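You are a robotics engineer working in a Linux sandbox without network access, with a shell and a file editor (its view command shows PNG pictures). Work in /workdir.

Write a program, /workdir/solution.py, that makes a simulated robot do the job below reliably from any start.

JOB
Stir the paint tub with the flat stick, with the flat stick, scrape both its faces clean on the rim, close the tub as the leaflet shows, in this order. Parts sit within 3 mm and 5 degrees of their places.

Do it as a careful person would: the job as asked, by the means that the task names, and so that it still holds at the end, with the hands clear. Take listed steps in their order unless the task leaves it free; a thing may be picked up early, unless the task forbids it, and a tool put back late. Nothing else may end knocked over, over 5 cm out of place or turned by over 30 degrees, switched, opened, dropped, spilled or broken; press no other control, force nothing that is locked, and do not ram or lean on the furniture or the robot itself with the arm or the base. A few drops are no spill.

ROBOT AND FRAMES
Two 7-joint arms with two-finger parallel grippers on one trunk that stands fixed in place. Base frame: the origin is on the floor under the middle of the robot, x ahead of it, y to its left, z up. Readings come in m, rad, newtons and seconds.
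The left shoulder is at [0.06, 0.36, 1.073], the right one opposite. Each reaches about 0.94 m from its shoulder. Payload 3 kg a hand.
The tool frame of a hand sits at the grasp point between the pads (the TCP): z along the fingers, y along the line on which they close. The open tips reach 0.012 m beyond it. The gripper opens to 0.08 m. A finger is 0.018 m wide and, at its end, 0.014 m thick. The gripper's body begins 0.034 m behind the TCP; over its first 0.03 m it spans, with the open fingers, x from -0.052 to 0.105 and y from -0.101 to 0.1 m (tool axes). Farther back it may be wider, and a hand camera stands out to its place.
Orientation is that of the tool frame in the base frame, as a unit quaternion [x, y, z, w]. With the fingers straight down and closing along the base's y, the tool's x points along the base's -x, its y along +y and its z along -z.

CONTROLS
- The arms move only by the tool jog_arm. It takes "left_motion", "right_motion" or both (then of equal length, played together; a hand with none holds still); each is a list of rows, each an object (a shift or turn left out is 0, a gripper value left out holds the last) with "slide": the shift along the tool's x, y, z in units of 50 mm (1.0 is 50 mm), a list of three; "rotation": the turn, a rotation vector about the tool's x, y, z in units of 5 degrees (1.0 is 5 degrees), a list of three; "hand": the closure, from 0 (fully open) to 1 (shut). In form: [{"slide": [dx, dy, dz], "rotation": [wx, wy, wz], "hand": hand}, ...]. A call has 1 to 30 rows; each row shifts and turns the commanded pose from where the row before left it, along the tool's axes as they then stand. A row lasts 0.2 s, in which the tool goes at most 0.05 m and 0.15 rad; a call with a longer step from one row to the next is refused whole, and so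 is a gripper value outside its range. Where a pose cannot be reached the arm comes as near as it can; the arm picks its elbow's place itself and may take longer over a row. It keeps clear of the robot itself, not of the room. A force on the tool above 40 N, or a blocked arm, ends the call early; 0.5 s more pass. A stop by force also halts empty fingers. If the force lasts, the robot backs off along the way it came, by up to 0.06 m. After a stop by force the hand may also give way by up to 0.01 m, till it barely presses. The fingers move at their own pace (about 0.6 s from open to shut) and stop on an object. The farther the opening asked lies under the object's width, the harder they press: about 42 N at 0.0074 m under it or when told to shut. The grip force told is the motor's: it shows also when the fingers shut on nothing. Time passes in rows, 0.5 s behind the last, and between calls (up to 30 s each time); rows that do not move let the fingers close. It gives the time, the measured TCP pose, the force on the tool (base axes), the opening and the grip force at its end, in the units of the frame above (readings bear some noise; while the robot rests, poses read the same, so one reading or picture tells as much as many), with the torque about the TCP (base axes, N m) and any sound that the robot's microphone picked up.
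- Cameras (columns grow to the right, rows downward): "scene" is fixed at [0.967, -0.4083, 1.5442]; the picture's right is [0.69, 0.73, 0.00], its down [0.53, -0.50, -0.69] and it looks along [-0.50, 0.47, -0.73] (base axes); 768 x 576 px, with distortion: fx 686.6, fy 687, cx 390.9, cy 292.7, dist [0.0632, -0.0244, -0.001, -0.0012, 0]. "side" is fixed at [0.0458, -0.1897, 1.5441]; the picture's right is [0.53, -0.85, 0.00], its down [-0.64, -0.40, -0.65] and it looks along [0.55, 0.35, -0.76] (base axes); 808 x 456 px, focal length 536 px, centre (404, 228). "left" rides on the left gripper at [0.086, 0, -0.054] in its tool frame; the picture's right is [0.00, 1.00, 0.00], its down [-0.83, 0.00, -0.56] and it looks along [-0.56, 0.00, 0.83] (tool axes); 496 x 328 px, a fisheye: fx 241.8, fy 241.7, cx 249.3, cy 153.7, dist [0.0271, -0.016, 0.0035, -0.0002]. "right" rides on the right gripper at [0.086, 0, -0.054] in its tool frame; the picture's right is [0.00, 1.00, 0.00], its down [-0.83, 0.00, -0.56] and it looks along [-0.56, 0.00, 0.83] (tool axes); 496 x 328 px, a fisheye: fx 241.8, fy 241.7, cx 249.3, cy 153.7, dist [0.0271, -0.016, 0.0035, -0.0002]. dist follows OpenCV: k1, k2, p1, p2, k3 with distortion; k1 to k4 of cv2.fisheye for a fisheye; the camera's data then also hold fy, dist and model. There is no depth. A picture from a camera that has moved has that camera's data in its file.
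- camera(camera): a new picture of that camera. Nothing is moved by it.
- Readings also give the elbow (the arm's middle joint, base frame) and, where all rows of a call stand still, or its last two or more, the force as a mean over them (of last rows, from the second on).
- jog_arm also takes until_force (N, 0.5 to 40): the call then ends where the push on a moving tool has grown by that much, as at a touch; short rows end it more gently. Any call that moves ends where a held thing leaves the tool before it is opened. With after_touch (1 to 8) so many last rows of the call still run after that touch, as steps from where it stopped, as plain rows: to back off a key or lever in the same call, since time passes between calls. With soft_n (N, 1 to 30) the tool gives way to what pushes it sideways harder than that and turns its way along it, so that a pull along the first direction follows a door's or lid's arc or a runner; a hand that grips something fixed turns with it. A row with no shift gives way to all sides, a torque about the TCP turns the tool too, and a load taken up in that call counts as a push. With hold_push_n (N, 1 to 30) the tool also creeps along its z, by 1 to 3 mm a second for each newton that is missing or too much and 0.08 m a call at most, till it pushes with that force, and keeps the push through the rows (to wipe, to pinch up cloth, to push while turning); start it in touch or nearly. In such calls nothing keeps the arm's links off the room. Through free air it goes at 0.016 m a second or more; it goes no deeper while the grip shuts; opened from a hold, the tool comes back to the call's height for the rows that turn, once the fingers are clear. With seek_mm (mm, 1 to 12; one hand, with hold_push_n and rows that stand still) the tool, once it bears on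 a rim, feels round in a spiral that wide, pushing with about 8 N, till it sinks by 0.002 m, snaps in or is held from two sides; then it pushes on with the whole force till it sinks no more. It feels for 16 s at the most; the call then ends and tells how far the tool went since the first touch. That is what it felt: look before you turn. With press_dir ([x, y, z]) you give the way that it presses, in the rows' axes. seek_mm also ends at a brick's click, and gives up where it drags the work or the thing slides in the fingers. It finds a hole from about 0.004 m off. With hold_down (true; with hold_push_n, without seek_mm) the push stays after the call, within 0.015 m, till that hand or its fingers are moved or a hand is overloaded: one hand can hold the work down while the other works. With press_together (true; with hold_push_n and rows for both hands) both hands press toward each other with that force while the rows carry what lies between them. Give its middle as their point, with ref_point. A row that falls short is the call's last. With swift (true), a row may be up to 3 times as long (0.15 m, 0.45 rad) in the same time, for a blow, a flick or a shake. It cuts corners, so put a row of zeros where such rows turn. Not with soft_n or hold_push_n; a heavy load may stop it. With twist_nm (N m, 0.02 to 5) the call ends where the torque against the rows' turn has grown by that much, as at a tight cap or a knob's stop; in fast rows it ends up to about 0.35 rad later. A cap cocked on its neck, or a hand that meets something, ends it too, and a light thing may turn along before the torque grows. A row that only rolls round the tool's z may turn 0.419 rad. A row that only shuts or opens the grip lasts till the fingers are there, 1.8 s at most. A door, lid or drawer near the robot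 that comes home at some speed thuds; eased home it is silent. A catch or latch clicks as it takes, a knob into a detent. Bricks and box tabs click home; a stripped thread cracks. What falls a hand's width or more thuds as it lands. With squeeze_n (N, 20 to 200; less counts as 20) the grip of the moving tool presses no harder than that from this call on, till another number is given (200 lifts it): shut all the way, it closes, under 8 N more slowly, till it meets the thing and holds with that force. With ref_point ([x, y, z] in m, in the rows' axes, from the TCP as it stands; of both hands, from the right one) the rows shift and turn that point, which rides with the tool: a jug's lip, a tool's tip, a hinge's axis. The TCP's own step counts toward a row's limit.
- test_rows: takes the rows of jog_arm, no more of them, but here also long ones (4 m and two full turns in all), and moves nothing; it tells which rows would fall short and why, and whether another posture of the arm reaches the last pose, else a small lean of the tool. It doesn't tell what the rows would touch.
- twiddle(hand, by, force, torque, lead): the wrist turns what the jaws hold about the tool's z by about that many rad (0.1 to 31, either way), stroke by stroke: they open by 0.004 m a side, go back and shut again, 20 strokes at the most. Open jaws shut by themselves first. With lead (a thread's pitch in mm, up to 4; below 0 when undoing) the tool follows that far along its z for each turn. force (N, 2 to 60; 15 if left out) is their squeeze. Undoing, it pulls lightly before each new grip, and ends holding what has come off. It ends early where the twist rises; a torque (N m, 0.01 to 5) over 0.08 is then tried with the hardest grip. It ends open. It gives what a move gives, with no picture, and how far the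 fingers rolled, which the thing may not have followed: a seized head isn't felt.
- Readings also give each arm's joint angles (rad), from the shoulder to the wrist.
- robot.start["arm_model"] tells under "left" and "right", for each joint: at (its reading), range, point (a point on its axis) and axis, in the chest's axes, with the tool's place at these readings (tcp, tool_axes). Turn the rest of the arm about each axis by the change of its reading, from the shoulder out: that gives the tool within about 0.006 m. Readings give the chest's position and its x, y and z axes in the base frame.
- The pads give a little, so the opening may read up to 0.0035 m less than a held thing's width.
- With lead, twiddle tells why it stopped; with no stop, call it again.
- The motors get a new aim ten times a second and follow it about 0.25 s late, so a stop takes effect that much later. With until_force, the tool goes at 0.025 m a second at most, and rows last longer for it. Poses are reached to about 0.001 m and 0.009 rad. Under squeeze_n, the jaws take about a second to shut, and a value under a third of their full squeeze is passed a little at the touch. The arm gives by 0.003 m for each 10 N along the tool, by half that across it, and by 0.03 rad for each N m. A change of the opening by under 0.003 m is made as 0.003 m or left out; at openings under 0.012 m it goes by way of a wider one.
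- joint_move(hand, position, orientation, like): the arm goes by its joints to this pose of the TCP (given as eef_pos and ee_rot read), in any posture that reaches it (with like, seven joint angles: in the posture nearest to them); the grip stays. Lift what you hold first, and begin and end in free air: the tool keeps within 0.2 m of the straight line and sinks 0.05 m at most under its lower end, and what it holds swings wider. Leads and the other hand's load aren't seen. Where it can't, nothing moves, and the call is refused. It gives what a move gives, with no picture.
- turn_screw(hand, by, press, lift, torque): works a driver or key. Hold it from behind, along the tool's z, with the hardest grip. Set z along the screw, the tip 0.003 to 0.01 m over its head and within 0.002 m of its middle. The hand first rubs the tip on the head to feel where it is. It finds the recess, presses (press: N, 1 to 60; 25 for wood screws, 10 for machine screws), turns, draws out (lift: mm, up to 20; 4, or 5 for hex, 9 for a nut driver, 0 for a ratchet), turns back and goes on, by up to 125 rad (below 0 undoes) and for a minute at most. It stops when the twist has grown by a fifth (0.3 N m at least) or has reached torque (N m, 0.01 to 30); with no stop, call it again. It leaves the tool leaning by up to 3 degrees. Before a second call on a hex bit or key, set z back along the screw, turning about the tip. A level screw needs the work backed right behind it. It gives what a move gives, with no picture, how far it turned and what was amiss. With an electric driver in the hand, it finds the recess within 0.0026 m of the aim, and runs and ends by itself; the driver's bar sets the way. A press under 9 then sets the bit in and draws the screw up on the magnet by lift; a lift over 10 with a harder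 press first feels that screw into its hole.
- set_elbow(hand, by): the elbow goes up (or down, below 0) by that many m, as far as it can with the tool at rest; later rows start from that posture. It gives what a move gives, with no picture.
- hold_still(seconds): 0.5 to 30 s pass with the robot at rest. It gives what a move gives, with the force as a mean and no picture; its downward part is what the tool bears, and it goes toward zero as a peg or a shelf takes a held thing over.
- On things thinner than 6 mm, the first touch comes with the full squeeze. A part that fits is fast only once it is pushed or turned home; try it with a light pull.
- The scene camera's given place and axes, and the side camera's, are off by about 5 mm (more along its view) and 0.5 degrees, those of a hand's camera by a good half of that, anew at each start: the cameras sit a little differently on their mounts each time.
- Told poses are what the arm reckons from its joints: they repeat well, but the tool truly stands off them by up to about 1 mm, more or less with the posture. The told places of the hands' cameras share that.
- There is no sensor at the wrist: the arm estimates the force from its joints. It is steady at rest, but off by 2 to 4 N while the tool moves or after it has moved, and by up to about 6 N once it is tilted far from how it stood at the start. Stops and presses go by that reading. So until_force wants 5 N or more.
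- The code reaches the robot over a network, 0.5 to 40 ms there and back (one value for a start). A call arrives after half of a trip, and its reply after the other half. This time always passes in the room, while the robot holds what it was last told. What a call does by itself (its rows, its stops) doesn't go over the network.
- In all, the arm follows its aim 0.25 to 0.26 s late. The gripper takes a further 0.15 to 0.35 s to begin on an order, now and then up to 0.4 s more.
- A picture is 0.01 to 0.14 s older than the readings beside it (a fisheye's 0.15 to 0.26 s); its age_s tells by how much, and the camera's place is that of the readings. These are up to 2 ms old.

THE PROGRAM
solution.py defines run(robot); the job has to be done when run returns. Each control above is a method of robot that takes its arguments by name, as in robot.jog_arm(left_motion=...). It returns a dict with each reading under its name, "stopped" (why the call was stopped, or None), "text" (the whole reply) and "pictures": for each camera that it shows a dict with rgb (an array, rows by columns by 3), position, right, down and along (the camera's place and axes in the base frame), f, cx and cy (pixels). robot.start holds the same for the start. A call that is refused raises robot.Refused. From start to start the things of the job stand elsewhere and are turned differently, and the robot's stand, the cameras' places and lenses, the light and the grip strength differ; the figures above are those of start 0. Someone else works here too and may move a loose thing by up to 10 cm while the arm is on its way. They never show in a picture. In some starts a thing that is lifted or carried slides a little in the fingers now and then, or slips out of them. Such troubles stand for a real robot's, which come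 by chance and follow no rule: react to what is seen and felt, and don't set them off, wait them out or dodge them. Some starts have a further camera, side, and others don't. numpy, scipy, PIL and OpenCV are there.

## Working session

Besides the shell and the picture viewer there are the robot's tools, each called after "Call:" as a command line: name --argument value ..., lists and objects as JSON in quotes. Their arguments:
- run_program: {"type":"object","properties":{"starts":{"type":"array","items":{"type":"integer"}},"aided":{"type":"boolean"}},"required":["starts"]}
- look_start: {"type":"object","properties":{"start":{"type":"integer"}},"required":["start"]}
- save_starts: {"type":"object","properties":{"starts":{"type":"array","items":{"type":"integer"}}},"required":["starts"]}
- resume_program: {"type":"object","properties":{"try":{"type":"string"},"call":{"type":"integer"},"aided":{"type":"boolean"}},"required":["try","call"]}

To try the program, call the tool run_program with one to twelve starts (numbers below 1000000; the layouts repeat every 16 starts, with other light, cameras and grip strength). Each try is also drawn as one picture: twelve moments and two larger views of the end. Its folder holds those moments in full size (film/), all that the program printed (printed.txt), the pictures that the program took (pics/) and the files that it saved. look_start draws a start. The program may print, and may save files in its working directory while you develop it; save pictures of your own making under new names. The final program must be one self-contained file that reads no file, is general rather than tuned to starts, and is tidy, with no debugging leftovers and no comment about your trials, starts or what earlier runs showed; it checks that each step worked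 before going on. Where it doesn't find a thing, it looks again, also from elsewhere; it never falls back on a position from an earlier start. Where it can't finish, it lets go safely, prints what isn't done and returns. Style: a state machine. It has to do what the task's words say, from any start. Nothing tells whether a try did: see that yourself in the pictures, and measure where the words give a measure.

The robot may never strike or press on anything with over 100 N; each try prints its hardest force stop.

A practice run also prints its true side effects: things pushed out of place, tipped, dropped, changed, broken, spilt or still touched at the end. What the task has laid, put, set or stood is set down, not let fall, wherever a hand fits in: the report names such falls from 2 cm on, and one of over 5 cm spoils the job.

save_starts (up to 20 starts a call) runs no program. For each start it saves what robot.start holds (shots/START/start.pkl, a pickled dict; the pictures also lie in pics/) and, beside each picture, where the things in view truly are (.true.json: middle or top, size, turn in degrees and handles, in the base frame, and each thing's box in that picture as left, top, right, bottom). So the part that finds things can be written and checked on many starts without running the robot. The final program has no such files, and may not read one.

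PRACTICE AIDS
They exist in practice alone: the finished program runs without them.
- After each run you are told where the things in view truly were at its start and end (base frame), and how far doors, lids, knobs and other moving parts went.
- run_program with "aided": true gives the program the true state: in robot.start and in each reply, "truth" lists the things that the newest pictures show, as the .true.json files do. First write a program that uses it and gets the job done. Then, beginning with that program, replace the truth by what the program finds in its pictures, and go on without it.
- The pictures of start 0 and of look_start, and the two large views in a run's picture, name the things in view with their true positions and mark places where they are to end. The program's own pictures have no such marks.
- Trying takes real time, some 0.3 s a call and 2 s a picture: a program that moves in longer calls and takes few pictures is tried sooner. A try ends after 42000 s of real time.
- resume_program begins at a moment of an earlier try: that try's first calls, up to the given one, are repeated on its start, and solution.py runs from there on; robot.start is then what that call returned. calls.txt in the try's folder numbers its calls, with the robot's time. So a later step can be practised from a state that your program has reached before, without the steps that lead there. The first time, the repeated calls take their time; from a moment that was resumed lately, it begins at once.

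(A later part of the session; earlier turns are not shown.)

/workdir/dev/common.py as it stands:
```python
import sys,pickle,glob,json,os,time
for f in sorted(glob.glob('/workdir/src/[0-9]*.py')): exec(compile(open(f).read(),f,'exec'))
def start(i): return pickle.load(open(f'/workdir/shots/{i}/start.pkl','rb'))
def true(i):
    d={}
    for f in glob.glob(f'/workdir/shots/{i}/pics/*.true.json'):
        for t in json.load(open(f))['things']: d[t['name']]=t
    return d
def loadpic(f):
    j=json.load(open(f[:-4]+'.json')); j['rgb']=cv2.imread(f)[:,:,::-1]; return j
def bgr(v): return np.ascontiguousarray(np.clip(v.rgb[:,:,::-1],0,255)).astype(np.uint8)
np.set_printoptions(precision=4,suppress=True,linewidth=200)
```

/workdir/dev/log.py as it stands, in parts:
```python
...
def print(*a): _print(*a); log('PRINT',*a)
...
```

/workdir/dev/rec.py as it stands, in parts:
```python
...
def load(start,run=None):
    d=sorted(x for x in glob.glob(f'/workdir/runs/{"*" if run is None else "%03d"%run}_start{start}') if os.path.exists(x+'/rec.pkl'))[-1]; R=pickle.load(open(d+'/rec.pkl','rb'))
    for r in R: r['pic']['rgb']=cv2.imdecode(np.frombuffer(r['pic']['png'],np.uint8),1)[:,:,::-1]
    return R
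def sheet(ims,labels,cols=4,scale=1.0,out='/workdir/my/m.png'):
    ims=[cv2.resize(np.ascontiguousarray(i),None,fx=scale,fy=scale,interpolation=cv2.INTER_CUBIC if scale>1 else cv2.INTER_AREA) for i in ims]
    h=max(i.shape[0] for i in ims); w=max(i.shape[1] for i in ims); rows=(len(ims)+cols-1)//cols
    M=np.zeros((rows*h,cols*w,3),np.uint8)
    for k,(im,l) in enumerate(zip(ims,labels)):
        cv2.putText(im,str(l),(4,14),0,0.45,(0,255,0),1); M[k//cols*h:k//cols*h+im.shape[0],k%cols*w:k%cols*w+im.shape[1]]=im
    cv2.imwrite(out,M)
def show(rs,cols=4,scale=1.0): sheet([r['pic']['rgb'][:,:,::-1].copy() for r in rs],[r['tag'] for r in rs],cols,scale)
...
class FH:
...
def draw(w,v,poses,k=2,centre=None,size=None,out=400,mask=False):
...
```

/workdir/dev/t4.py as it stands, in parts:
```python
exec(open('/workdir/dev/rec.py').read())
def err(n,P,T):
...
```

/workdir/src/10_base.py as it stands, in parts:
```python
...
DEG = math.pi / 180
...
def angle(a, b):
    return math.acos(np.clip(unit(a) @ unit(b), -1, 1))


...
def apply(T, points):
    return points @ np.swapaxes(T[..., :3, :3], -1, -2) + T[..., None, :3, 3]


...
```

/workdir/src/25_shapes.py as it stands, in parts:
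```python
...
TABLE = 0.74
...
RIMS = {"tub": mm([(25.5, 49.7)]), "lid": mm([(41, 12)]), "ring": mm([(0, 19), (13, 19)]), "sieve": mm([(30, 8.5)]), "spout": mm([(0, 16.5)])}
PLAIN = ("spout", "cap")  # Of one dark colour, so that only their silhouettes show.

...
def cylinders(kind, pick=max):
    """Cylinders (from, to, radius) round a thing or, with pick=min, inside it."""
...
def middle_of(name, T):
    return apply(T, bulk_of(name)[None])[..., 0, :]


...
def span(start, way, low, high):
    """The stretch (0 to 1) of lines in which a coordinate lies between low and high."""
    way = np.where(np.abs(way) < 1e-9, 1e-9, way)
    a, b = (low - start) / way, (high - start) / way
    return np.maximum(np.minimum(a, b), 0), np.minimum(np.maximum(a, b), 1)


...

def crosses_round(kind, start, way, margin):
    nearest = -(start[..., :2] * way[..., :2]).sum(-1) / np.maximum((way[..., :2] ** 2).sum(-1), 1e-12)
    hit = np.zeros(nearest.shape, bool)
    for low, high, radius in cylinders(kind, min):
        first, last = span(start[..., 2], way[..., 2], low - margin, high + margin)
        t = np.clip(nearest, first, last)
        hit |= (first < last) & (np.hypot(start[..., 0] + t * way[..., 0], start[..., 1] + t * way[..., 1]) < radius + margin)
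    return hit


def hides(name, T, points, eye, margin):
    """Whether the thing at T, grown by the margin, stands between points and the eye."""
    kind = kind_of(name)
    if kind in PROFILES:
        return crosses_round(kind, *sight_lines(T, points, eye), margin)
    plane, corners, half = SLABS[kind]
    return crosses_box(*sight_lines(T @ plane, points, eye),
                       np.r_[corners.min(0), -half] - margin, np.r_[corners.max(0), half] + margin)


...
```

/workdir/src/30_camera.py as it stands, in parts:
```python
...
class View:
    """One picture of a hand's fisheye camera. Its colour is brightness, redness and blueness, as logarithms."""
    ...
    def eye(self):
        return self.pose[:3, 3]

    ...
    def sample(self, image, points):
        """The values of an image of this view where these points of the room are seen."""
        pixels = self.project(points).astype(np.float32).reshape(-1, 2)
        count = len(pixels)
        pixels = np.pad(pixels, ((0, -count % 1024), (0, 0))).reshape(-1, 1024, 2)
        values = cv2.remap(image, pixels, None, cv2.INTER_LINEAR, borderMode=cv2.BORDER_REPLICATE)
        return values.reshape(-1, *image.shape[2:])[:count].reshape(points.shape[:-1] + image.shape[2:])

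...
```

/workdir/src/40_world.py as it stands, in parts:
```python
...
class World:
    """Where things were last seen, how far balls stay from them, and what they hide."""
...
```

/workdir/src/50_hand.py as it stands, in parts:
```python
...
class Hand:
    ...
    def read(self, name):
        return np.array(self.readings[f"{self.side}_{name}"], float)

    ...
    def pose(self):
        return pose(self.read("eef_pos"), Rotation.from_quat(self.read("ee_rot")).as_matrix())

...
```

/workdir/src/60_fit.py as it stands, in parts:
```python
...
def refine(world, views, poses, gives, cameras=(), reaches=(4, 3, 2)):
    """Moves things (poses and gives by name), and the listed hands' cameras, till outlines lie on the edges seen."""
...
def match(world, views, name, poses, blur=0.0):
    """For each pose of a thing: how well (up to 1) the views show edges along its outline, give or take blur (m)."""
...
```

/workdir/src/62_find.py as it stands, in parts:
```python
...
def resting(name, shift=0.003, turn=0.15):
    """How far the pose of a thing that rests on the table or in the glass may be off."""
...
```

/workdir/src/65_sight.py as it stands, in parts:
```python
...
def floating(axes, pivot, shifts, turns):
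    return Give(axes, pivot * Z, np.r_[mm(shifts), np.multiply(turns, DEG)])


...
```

```bash
cd /workdir && cut -c1-200 runs/019_start48/log.txt
```

```text
> survey ['stir the paint'] t 0.0 real 0
      fit #0-5 tub 0.47 [0.5599 0.0158 0.746 ] err [-0.1 -2.2  0. ] 0.0deg
      fit #0-5 leaflet 0.49 [0.5019 0.2525 0.74  ] err [0.3 0.9 0. ] 0.0deg
      fit #0-5 stick 0.68 [0.6882 0.0667 0.7489] err [ 2.3  1.6 -3.1] 0.2deg
      fit #0-5 glass 0.44 [0.687  0.0732 0.74  ] err [2.  1.2 0. ] 0.0deg
      fit #0-11 leaflet 0.49 [0.502 0.251 0.74 ] err [ 0.4 -0.6 -0. ] 0.0deg
      fit #0-11 stick 0.69 [0.6865 0.065  0.7514] err [ 1.1  0.6 -0.8] 0.6deg
      fit #0-11 glass 0.43 [0.6853 0.0717 0.74  ] err [ 0.3 -0.3  0. ] 0.0deg
      fit #0-11 lid 0.63 [ 0.4181 -0.0944  0.74  ] err [2.1 0.6 0.5] 0.0deg
      fit #0-11 purple ring 0.70 [0.4117 0.0368 0.74  ] err [ 2.7 -0.2  0.5] 0.0deg
      fit #0-11 green ring 0.68 [0.3383 0.052  0.74  ] err [ 3.3 -1.   0.5] 0.0deg
      fit #0-11 yellow ring 0.75 [0.3767 0.1317 0.74  ] err [ 1.7 -1.3  0.5] 0.0deg
      fit #0-11 spout 0.58 [ 0.7886 -0.0027  0.7605] err [-0.4  0.6  0.5] 1.5deg
      fit #0-11 cap 0.61 [ 0.7106 -0.0734  0.7484] err [0.6 0.3 0.4] 178.8deg
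      fit #0-11 sieve 0.61 [0.5144 0.1404 0.74  ] err [ 1.4 -1.6  0. ] 0.0deg
> take_stick ['stir the paint'] t 54.8 real 78
      fit #12-13 stick 0.81 [0.6874 0.0643 0.7506] err [ 1.3  0.  -1.5] 0.5deg
   take left cost 0.10 lean 0 skew 0 roll -14 
      settle #14 stick 0.72 moved [ 0.5 -0.8 -0. ] 0.5deg err [ 1.9 -0.8 -1.6] 0.4deg
      settle #15 stick 0.77 moved [-1.2  0.3 -0. ] 1.1deg err [ 0.7 -0.4 -1.6] 0.9deg
   width 0.0018 grip 30.7
> stir ['stir the paint'] t 104.7 real 118
      fit #16 stick 0.72 [0.6891 0.0718 0.8599] err [ 1.2 -0.2  0.9] 1.1deg
      stick grip [  0.4  -0.3 169.7] lean 1.0 
      pale_share 0.000
> scrape ['scrape the stick'] t 165.8 real 879
      fit #18 stick 0.70 [0.5604 0.0178 0.8595] err [0.6 0.8 3.5] 0.1deg
      stick grip [  0.6  -0.5 166.9] lean 1.1 
      fit #19 stick 0.70 [0.5625 0.0176 0.8543] err [ 0.6 -0.1  2.3] 0.5deg
      stick grip [  1.   -0.5 168.7] lean 1.5 
      fit #20 stick 0.75 [0.5613 0.0173 0.8545] err [ 1.1 -2.   1.5] 1.2deg
      stick grip [  0.1  -0.3 169. ] lean 0.7 
      fit #21 stick 0.74 [0.5629 0.0169 0.8553] err [ 1.6 -1.5  2.3] 0.4deg
      stick grip [ -0.1  -0.4 168.9] lean 0.9 
      stick grip [ -0.1  -0.4 168.9] lean 0.9 NO VIEW
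      fit #22 stick 0.66 [0.5665 0.0176 0.8828] err [ 1.9 -0.2  1.8] 1.1deg
      stick grip [  2.9   0.  169.8] lean 0.5 
      wet_share 0.000
      stick grip [  2.9   0.  169.8] lean 0.5 NO VIEW
PRINT Trying again: no clear way for the right arm.
> recover ['scrape the stick'] t 268.1 real 1166
> scrape ['scrape the stick'] t 269.8 real 1168
      fit #23 stick 0.64 [0.5619 0.0167 0.8852] err [0.5 0.5 3.2] 1.4deg
      stick grip [  2.7  -0.4 168.3] lean 0.9 
      fit #24 stick 0.78 [0.5623 0.0158 0.8556] err [ 1.  -0.7  1.5] 0.3deg
      stick grip [  1.5  -1.  170. ] lean 0.9 
      fit #25 stick 0.77 [0.5624 0.0181 0.8561] err [-0.2  0.1  1.1] 1.3deg
      stick grip [  2.   -1.3 170.9] lean 0.8 
      fit #26 stick 0.78 [0.564  0.0168 0.8549] err [ 0.8 -0.4 -1.1] 1.6deg
      stick grip [  1.9  -1.5 173.1] lean 1.2 
      stick grip [  1.9  -1.5 173.1] lean 1.2 NO VIEW
      fit #27 stick 0.72 [0.5663 0.0174 0.8874] err [ 0.3 -1.1  1.4] 2.1deg
      stick grip [  2.6  -1.1 170.6] lean 0.3 
      wet_share 0.000
      stick grip [  2.6  -1.1 170.6] lean 0.3 NO VIEW
      fit #28 stick 0.66 [0.5619 0.0163 0.8859] err [0.3 0.6 2.9] 1.6deg
      stick grip [  3.3  -0.8 169.3] lean 0.9 
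      wet_share 0.000
> put_stick_back ['put the stick back'] t 386.5 real 1463
      fit #29 glass 0.54 [0.6857 0.0725 0.74  ] err [0.7 0.5 0. ] 0.0deg
      fit #30 stick 0.69 [0.6887 0.0726 0.8566] err [ 1.4 -0.1  2.6] 0.5deg
      stick grip [  0.3  -0.8 169.6] lean 0.6 
      settle #31 glass 0.47 moved [ 0.2 -1.4  0. ] 0.0deg err [ 1.  -0.9  0. ] 0.0deg
> review ['put the stick back'] t 408.4 real 1498
      fit #32-37 stick 0.69 [0.6882 0.0586 0.752 ] err [ 1.9 -0.2  0.2] 0.4deg
> take_part ['lid'] t 424.7 real 1515
      fit #38-39 lid 0.64 [ 0.4163 -0.0957  0.74  ] err [ 0.3 -0.7  0.5] 0.0deg
   take left cost 0.00 lean 0 skew 0 roll 0 
      settle #40 lid 0.06 moved [-0.2  1.2  0. ] 0.0deg err [-87.9  23.5   0.5] 0.0deg
PRINT Trying again: the lid is not where it was.
> recover ['lid'] t 445.5 real 1534
> review ['lid'] t 451.4 real 1538
      fit #41-46 lid 0.68 [ 0.5053 -0.1186  0.74  ] err [ 1.3 -0.6  0.5] 0.0deg
> take_part ['lid'] t 469.2 real 1556
      fit #47-48 lid 0.63 [ 0.5039 -0.1184  0.74  ] err [-0.1 -0.4  0.5] 0.0deg
   take right cost 0.00 lean 0 skew 0 roll 0 
      settle #49 lid 0.67 moved [-0.2  0.8  0. ] 0.0deg err [-0.2  0.4  0.5] 0.0deg
      settle #50 lid 0.67 moved [ 0.  -0.5  0. ] 0.0deg err [-0.2 -0.   0.5] 0.0deg
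   width 0.0344 grip 30.9
> fit_part ['lid'] t 491.2 real 1578
      settle #51 lid 0.66 moved [0.  0.3 0.6] 0.4deg err [0.3 0.1 0.5] 0.3deg
      fit #51 lid 0.66 [ 0.5032 -0.118   0.8103] err [0.3 0.1 0.8] 0.4deg
      settle #52 lid 0.67 moved [-0.1  0.4  0.1] 0.0deg err [ 0.2  0.4 -0.2] 0.1deg
      fit #52 lid 0.66 [0.5612 0.0173 0.8883] err [ 0.2  0.4 -0.2] 0.1deg
      settle #52 tub 0.56 moved [-1.   0.8  0.2] 0.0deg err [1.3 1.6 0.2] 0.0deg
      settle #53 lid 0.66 moved [-0.1 -0.1  0.3] 0.1deg err [-0.1  0.5  0.6] 0.1deg
      fit #53 lid 0.69 [0.5598 0.0184 0.8332] err [-0.1  0.5  0.7] 0.3deg
      settle #53 tub 0.58 moved [-1.1  0.2  0.4] 0.0deg err [1.1 0.9 0.4] 0.0deg
      r t 500.3 [0.5609 0.0172 0.8458] F [-0.4 -1.5  1.1] w 0.0344 stopped in row 7 (right hand): the force on the to 
      r t 503.7 [0.5603 0.017  0.8446] F [-5.3 -3.4 16. ] w 0.0344  ['heard: snap']
      settle #54 lid 0.65 moved [-0.2 -0.5  0.2] 0.4deg err [-0.1  0.4 -0.3] 0.4deg
> review ['purple ring'] t 508.2 real 1605
> take_part ['purple ring'] t 515.4 real 1612
      fit #58-59 purple ring 0.76 [0.4104 0.0374 0.74  ] err [1.4 0.4 0.5] 0.0deg
   take right cost 0.01 lean 0 skew 0 roll 0 
      settle #60 purple ring 0.74 moved [-1.  -0.3  0. ] 0.0deg err [0.3 0.1 0.5] 0.0deg
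      settle #61 purple ring 0.72 moved [ 0.5 -0.2  0. ] 0.0deg err [ 0.8 -0.1  0.5] 0.0deg
   width 0.0472 grip 30.8
> fit_part ['purple ring'] t 547.5 real 1640
      settle #62 purple ring 0.50 moved [ 1.1  0.2 -0.3] 1.4deg err [ 1.9 -0.1 -1.1] 1.2deg
      fit #62 purple ring 0.60 [0.4165 0.0411 0.7946] err [  8.7   5.1 -15.1] 14.0deg
      settle #63 purple ring 0.58 moved [ 0.5  0.2 -0.3] 0.6deg err [ 11.9   6.6 -11.9] 14.3deg
      fit #63 purple ring 0.59 [0.5595 0.0174 0.8988] err [ 11.5   6.4 -11.7] 14.2deg
      settle #63 lid 0.65 moved [ 0.8 -1.4  0.7] 0.0deg err [ 0.7 -1.   0.2] 0.0deg
      settle #64 purple ring 0.59 moved [ 0.2  0.5 -0.2] 0.2deg err [ 12.7   7.5 -12.7] 13.0deg
      fit #64 purple ring 0.60 [0.5601 0.0162 0.8651] err [ 12.1   7.1 -12.4] 12.8deg
      settle #64 lid 0.58 moved [ 0.5 -0.5  0. ] 0.0deg err [ 0.4 -0.1 -0.5] 0.0deg
      r t 558.8 [0.5477 0.0091 0.8684] F [ 0.3 -1.7 -1. ] w 0.0472 stopped in row 11 (right hand): the force on the t 
      r t 569.3 [0.5452 0.0084 0.8597] F [-0.2 -1.  -0.4] w 0.0472 stopped in row 5 (right hand): it sank and bears a ['the right tool went since the first touch: [-0.0026, -0.0006, -0.0084]']
      r t 570.5 [0.5451 0.0084 0.8592] F [ 0.1 -1.3 -0.4] w 0.0472 stopped in row 3 (right hand): the force on the to 
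PRINT Trying again: the purple ring does not go down to its seat.
> recover ['purple ring'] t 570.5 real 1677
> fit_part ['purple ring'] t 572.2 real 1679
      settle #65 purple ring 0.18 moved [1.2 0.2 0.3] 1.3deg err [ 13.7   7.2 -13.2] 50.3deg
      fit #65 purple ring 0.48 [0.5681 0.0253 0.9022] err [ 18.5  13.1 -12.3] 71.5deg
      settle #66 purple ring 0.47 moved [-0.3 -0.   0.1] 0.1deg err [ 10.6   6.6 -22.2] 16.9deg
      fit #66 purple ring 0.58 [0.5607 0.0192 0.8987] err [  9.7   6.5 -22.4] 38.6deg
      settle #66 lid 0.68 moved [-0.1 -0.6  0.3] 0.0deg err [ 0.8 -0.2 -0.2] 0.0deg
      settle #67 purple ring 0.56 moved [-0.9 -0.7  0.7] 0.7deg err [  1.   -0.4 -24.6] 10.4deg
      fit #67 purple ring 0.66 [0.5589 0.0129 0.8772] err [  0.7  -2.5 -13.3] 13.4deg
      settle #67 lid 0.65 moved [-0.  -0.7  0.2] 0.0deg err [ 0.8 -0.4 -0.3] 0.0deg
      settle #68 purple ring 0.53 moved [-0.3 -0.5  0.3] 0.3deg err [  1.2  -0.4 -24.2] 10.6deg
      fit #68 purple ring 0.54 [0.5591 0.017  0.8669] err [  1.2  -0.  -23.6] 10.7deg
      settle #68 lid 0.65 moved [ 0.2 -0.6  0.4] 0.0deg err [ 1.1 -0.3 -0.1] 0.0deg
      settle #69 purple ring 0.51 moved [-0.2 -0.3  0.1] 0.2deg err [  1.2  -0.3 -24.5] 9.9deg
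      fit #69 purple ring 0.66 [0.5607 0.0153 0.8764] err [  1.4  -1.4 -14.1] 12.4deg
      settle #69 lid 0.65 moved [ 0.4 -0.6  0.3] 0.0deg err [ 1.2 -0.3 -0.2] 0.0deg
      r t 589.6 [0.5794 0.0321 0.8741] F [-2.8 -1.   0.4] w 0.0611  ['right hand out of reach, approached as far as the arm can: row 4 (row 4: the arm is stretched; short by 0.008 m and 0.0 rad)']
      r t 590.4 [0.5792 0.0319 0.8754] F [-3.2 -0.2  0.1] w 0.0611  ['right hand out of reach, approached as far as the arm can: row 1 (row 1: the arm is stretched; short by 0.008 m and 0.0 rad)']
PRINT Trying again: the right hand fell short by 0.017 m.
> recover ['purple ring'] t 590.4 real 1704
      r t 592.3 [0.5795 0.0319 0.875 ] F [-3.6 -0.1  0. ] w 0.0752  ['right hand out of reach, approached as far as the arm can: row 1 (row 1: the arm is stretched; short by 0.025 m and 0.0 rad)']
      r t 593.0 [0.5795 0.0319 0.875 ] F [-3.6  0.   0. ] w 0.0752  ['right hand out of reach, approached as far as the arm can: row 1 (row 1: the arm is stretched; short by 0.025 m and 0.0 rad)']
PRINT Trying again: the right hand fell short by 0.050 m.
> recover ['purple ring'] t 593.0 real 1705
      r t 594.9 [0.5795 0.0316 0.8762] F [-3.3  0.  -0.1] w 0.08  ['right hand out of reach, approached as far as the arm can: row 1 (row 1: the arm is stretched; short by 0.025 m and 0.0 rad)']
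      r t 595.6 [0.5796 0.0315 0.8769] F [-3.1  0.4 -0.4] w 0.08  ['right hand out of reach, approached as far as the arm can: row 1 (row 1: the arm is stretched; short by 0.024 m and 0.0 rad)']
PRINT Trying again: the right hand fell short by 0.049 m.
> recover ['purple ring'] t 595.6 real 1707
      r t 597.1 [0.5793 0.0317 0.8781] F [-2.9  0.4 -0.6] w 0.08  ['right hand out of reach, approached as far as the arm can: row 1 (row 1: the arm is stretched; short by 0.016 m and 0.0 rad)']
      r t 597.9 [0.5804 0.0328 0.881 ] F [-3.4 -0.1 -0.3] w 0.08  ['right hand out of reach, approached as far as the arm can: row 1 (row 1: the arm is stretched; short by 0.022 m and 0.0 rad)']
PRINT Trying again: the right hand fell short by 0.046 m.
> recover ['purple ring'] t 597.9 real 1709
      r t 599.4 [0.5803 0.0324 0.8817] F [-3.  -0.2 -1.3] w 0.08  ['right hand out of reach, approached as far as the arm can: row 1 (row 1: the arm is stretched; short by 0.024 m and 0.0 rad)']
      r t 600.1 [0.5798 0.0325 0.8827] F [-2.6 -0.2 -1.6] w 0.08  ['right hand out of reach, approached as far as the arm can: row 1 (row 1: the arm is stretched; short by 0.024 m and 0.0 rad)']
PRINT Trying again: the right hand fell short by 0.049 m.
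> recover ['purple ring'] t 600.1 real 1711
      r t 601.6 [0.5801 0.0323 0.8846] F [-2.6  0.2 -1.4] w 0.08  ['right hand out of reach, approached as far as the arm can: row 1 (row 1: the arm is stretched; short by 0.016 m and 0.0 rad)']
      r t 602.4 [0.58   0.0321 0.8856] F [-2.6 -0.4 -2. ] w 0.08  ['right hand out of reach, approached as far as the arm can: row 1 (row 1: the arm is stretched; short by 0.023 m and 0.0 rad)']
PRINT Trying again: the right hand fell short by 0.048 m.
> recover ['purple ring'] t 602.4 real 1712
      r t 604.0 [0.5807 0.0323 0.8855] F [-2.8 -1.4 -1.2] w 0.08  ['right hand out of reach, approached as far as the arm can: row 1 (row 1: the arm is stretched; short by 0.024 m and 0.0 rad)']
      r t 604.7 [0.5805 0.0322 0.8873] F [-3.2 -1.  -1.5] w 0.08  ['right hand out of reach, approached as far as the arm can: row 1 (row 1: the arm is stretched; short by 0.024 m and 0.0 rad)']
PRINT Trying again: the right hand fell short by 0.048 m.
> give_up ['purple ring'] t 604.7 real 1714
PRINT Not done: fit the purple ring, fit the sieve, fit the spout, fit the cap
```

```bash
cd /workdir && cat > dev/rp.py <<'E'
exec(open('/workdir/dev/rec.py').read())
def replay(start,run=None):
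    R=load(start,run)
    for r in R:
        h=FH(r['side']); h.pose=r['tool']; h.width=r['width']; h.camera_error=r['errors'][r['side']]; r['v']=View(r['pic'],h)
        r['w']=World(); r['w'].things=dict(r['things']); r['w'].level=TABLE
    return R
def e3(n,P,T): return '%s %.1f'%(np.round((middle_of(n,P)-middle_of(n,T))*1000,1),angle(P[:3,2],T[:3,2])/DEG)
E
cat > /tmp/b.py <<'E'
exec(open('/workdir/dev/rp.py').read())
R=replay(48,19); n='purple ring'; ims=[]
for i in (62,63,64):
    r=R[i]; T=r['truth'][n]
    ims+=[draw(r['w'],r['v'],{},centre=middle_of(n,T),size=0.045,out=500),draw(r['w'],r['v'],{n:T},centre=middle_of(n,T),size=0.045,out=500)]
sheet(ims[0::2]+ims[1::2],['']*6,3)
E
python /tmp/b.py
```

```text
(no output)
```

View /workdir/my/m.png

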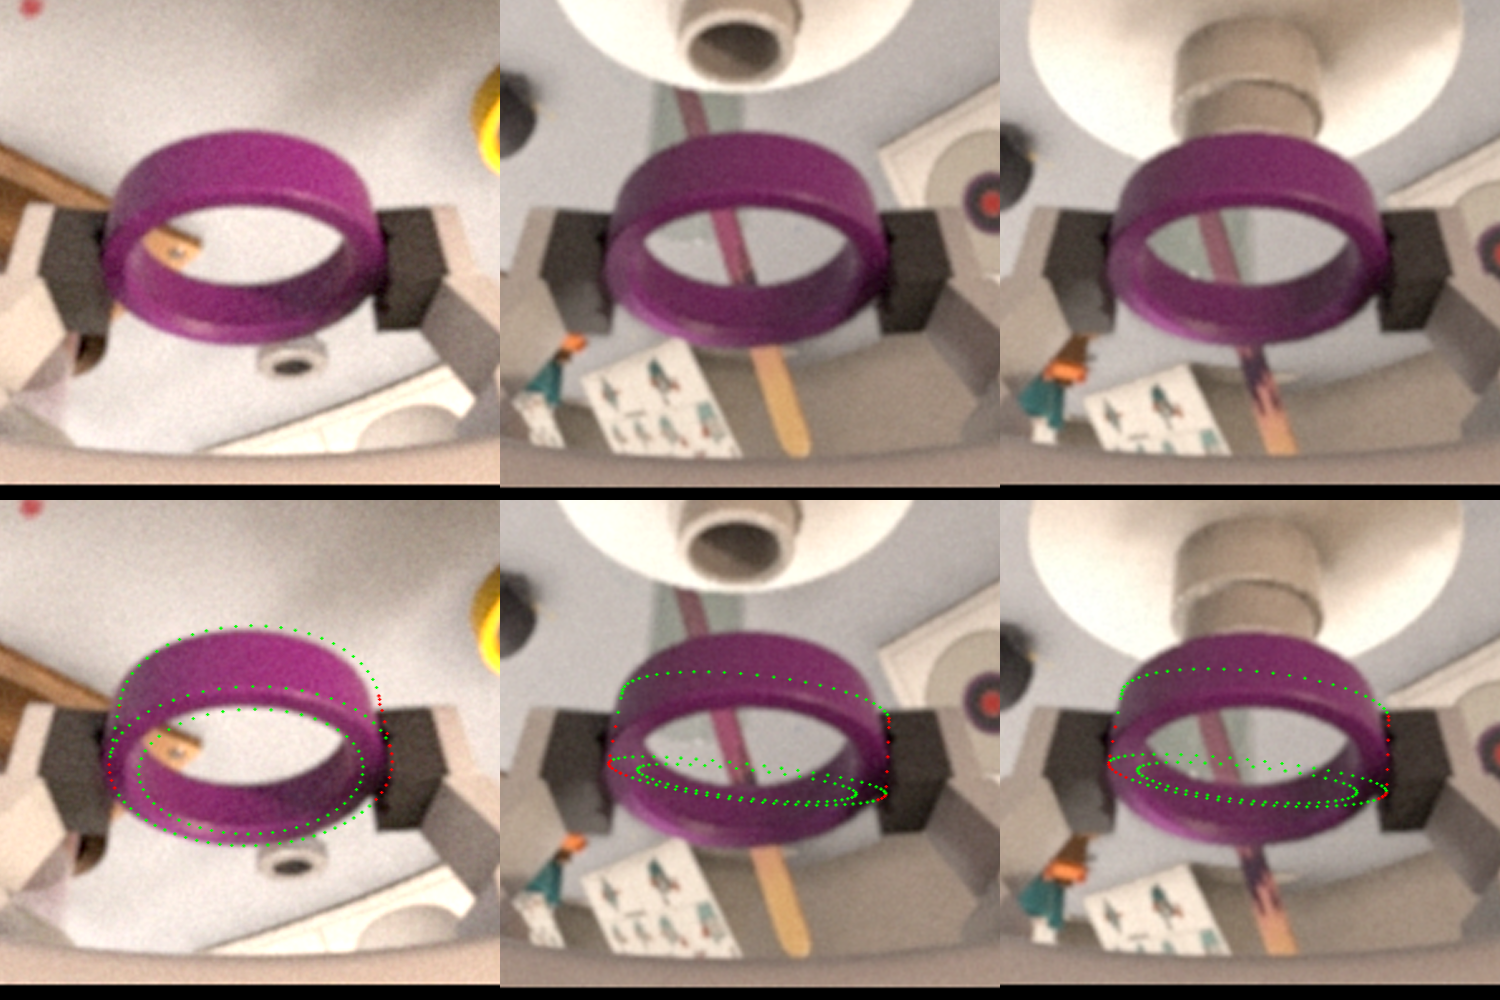

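```bash
cd /workdir && cat > /tmp/b.py <<'E'
exec(open('/workdir/dev/rp.py').read())
R=replay(48,19); n='stick'; ims=[]
def strip(v,S,k=4):
    xs=np.arange(-0.02,0.02,0.001/k); zs=np.arange(0.11,-0.008,-0.001/k)
    p=apply(S,np.stack(np.broadcast_arrays(xs[None],0,zs[:,None]),-1).reshape(-1,3)).reshape(len(zs),len(xs),3)
    im=v.sample(v.rgb,p); return (255*(im[:,:,::-1]/np.percentile(im,97)).clip(0,1)**0.7).astype(np.uint8)
ix=[16,18,19,20,21,22,23,27,28,30]
for i in ix:
    r=R[i]; S=R[i+1]['holder']; S=r['holder']@R[i+1]['in_hand']; ims.append(strip(r['v'],S))
    pts=apply(S,np.array([[x,0,z] for x in np.linspace(-0.007,0.007,5) for z in np.arange(0.008,0.03,0.002)]))
    print(i,np.median(r['v'].sample(r['v'].colour,pts),0), np.median(r['v'].sample(r['v'].colour,apply(S,np.array([[0,0,z] for z in np.arange(0.11,0.15,0.002)]))),0))
sheet(ims,ix,10)
E
python /tmp/b.py
```

```text
16 [4.4079 0.9663 0.5973] [4.2256 0.4788 0.0091]
18 [4.3075 1.026  0.6174] [ 4.2416  0.4959 -0.0078]
19 [4.3338 0.996  0.6063] [4.3038 0.4939 0.0107]
20 [4.2902 0.9279 0.3677] [ 4.5095  0.5264 -0.0274]
21 [4.2447 0.8649 0.3148] [ 4.3936  0.5219 -0.0311]
22 [4.2441 0.7653 0.276 ] [4.2753 0.4892 0.0147]
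23 [4.4422 0.6604 0.2551] [ 4.4004  0.4422 -0.0578]
27 [4.2252 0.7515 0.2631] [ 4.2931  0.4733 -0.0046]
28 [4.6315 0.7743 0.2171] [ 4.6779  0.5214 -0.0613]
30 [4.3366 0.7361 0.2853] [4.237  0.4981 0.005 ]
```

View /workdir/my/m.png

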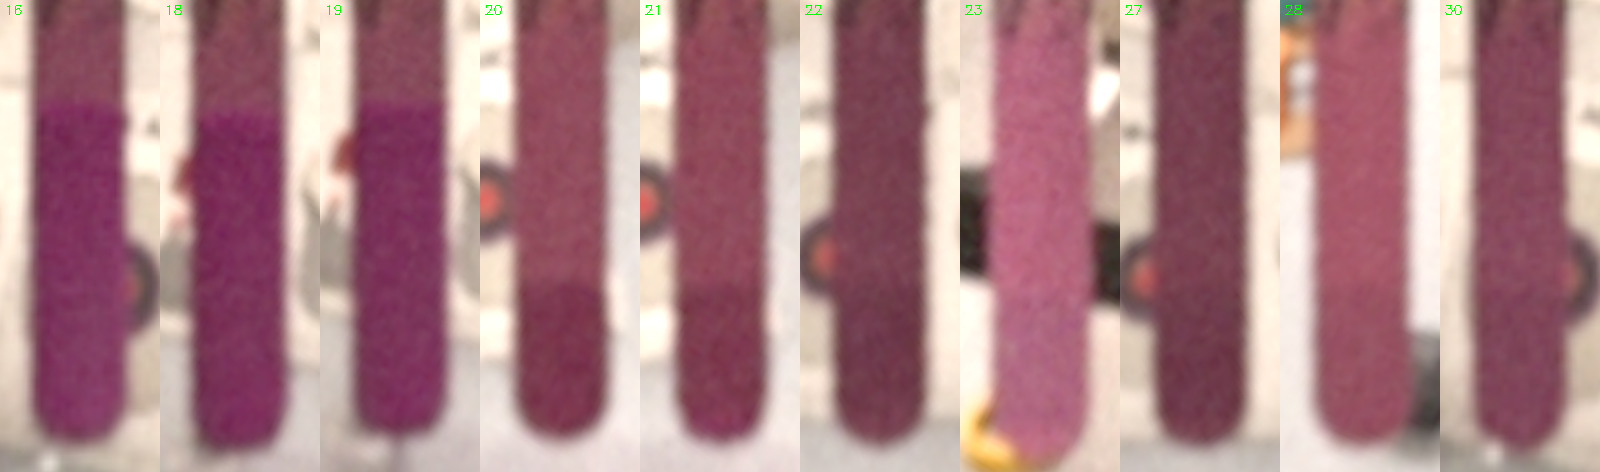

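```bash
cd /workdir && cat > /tmp/b.py <<'E'
exec(open('/workdir/dev/rp.py').read())
R=replay(48,19)
np.set_printoptions(precision=2)
for i in [16,18,19,20,21,22,23,24,25,26,27,28,30]:
    r=R[i]; S=r['holder']@R[i+1]['in_hand']; v=r['v']
    zs=np.arange(0.006,0.1,0.002); pts=np.array([[[x,0,z] for x in np.linspace(-0.006,0.006,7)] for z in zs])
    c=v.sample(v.colour,apply(S,pts.reshape(-1,3))).reshape(len(zs),7,3).mean(1)
    seg=lambda a,b:c[(zs>=a)&(zs<b)].mean(0)
    print(i,'face',int(np.sign((v.eye-S[:3,3])@S[:3,1])),seg(0.006,0.018),seg(0.02,0.034),seg(0.042,0.05),seg(0.056,0.074),seg(0.084,0.094))
E
python /tmp/b.py
```

```text
16 face -1 [4.41 0.98 0.62] [4.4  0.95 0.58] [4.38 1.04 0.65] [4.36 1.08 0.68] [4.45 0.83 0.35]
18 face -1 [4.31 1.07 0.67] [4.3  1.   0.59] [4.31 1.06 0.66] [4.3  1.12 0.7 ] [4.42 0.78 0.28]
19 face -1 [4.32 1.03 0.63] [4.32 0.99 0.59] [4.33 1.02 0.61] [4.32 1.06 0.65] [4.43 0.8  0.32]
20 face -1 [4.3  0.92 0.37] [4.29 0.94 0.37] [4.51 0.79 0.23] [4.51 0.79 0.23] [4.51 0.79 0.23]
21 face -1 [4.26 0.88 0.34] [4.24 0.88 0.32] [4.42 0.8  0.23] [4.41 0.8  0.23] [4.41 0.81 0.23]
22 face 1 [4.27 0.76 0.27] [4.24 0.77 0.3 ] [4.37 0.74 0.25] [4.35 0.75 0.24] [4.34 0.74 0.24]
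23 face 1 [4.44 0.67 0.26] [4.44 0.66 0.26] [4.5  0.73 0.25] [4.5  0.73 0.25] [4.47 0.71 0.24]
24 face -1 [4.58 0.67 0.25] [4.56 0.73 0.29] [4.62 0.82 0.23] [4.64 0.81 0.21] [4.65 0.81 0.21]
25 face -1 [4.42 0.85 0.31] [4.47 0.86 0.32] [4.61 0.82 0.22] [4.62 0.82 0.22] [4.62 0.81 0.21]
26 face -1 [4.44 0.82 0.26] [4.46 0.86 0.32] [4.57 0.81 0.22] [4.59 0.81 0.21] [4.59 0.81 0.22]
27 face 1 [4.23 0.75 0.27] [4.24 0.75 0.27] [4.36 0.74 0.24] [4.35 0.74 0.24] [4.34 0.74 0.25]
28 face -1 [4.63 0.78 0.22] [4.65 0.77 0.22] [4.78 0.8  0.21] [4.78 0.82 0.22] [4.79 0.8  0.2 ]
30 face -1 [4.34 0.74 0.29] [4.34 0.74 0.29] [4.44 0.74 0.27] [4.42 0.75 0.27] [4.39 0.75 0.26]
```

```bash
cd /workdir && cat > dev/ed.py <<'E'
def sub(p,a,b,c=1):
    p='/workdir/src/'+[f for f in __import__('os').listdir('/workdir/src') if f.startswith(str(p))][0]
    s=open(p).read(); assert s.count(a)>=1,(p,a); open(p,'w').write(s.replace(a,b) if c==0 else s.replace(a,b,c))
def block(p,start,end,new):
    p='/workdir/src/'+[f for f in __import__('os').listdir('/workdir/src') if f.startswith(str(p))][0]
    s=open(p).read(); i=s.index(start); j=s.index(end,i+len(start)) if end else len(s); open(p,'w').write(s[:i]+new+s[j:])
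E
python - <<'E'
exec(open('/workdir/dev/ed.py').read())
sub(25,'''PLAIN = ("spout", "cap")  # Of one dark colour, so that only their silhouettes show.''','''BORES = {"ring": 0.019}
PLAIN = ("ring", "spout", "cap")  # Of one dark colour, so that only their silhouettes show.''')
block(25,'def crosses_round(','def hides(','''def crosses_round(kind, start, way, margin):
    def radius_at(t):
        return np.hypot(start[..., 0] + t * way[..., 0], start[..., 1] + t * way[..., 1])

    nearest = -(start[..., :2] * way[..., :2]).sum(-1) / np.maximum((way[..., :2] ** 2).sum(-1), 1e-12)
    hit = np.zeros(nearest.shape, bool)
    for low, high, radius in cylinders(kind, min):
        first, last = span(start[..., 2], way[..., 2], low - margin, high + margin)
        inside = (first < last) & (radius_at(np.clip(nearest, first, last)) < radius + margin)
        if kind in BORES:
            inside &= np.maximum(radius_at(first), radius_at(last)) > BORES[kind] - margin
        hit |= inside
    return hit


''')
E
cat > /tmp/c.py <<'E'
# per-line mean offset (mm, outward +) of edges for a round part, pose refined first
exec(open('/workdir/dev/rp.py').read())
R=replay(48,19); n='purple ring'; ims=[]
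for i in (58,59,60,61,62):
    r=R[i]; T=r['truth'][n]; T=pose([*T[:2,3],TABLE]) if i<62 else r['holder']@r['in_hand']
    g=resting(n) if i<62 else floating(np.eye(3),0,(2,2,0),(0,0,0))
    P=refine(r['w'],[r['v']],{n:T},{n:g})[n]
    Q=refine(r['w'],[r['v']],{n:P},{n:floating(np.eye(3),0,(2,2,2),(1,1,0))})[n]
    print(i,match(r['w'],[r['v']],n,np.array([P,Q])),e3(n,P,r['truth'][n]),e3(n,Q,r['truth'][n]))
    ims.append(draw(r['w'],r['v'],{n:P},centre=middle_of(n,T),size=0.032,out=500))
sheet(ims[2:],['']*6,3)
E
python /tmp/c.py
```

```text
58 [0.7741 0.788 ] [0.5 0.5 0.5] 0.0 [ 0.9  0.  -0.4] 1.4
59 [0.7695 0.7756] [1.6 0.4 0.5] 0.0 [ 1.1  0.8 -0.5] 1.8
60 [0.7379 0.7478] [0.6 0.1 0.5] 0.0 [ 1.1  0.4 -0.6] 1.0
61 [0.7187 0.7293] [ 1.1 -0.1  0.5] 0.0 [ 1.7  0.3 -0.2] 0.6
62 [0.7282 0.7826] [ 2.  -0.2 -0.8] 0.3 [ 2.6  0.6 -1.7] 2.0
```

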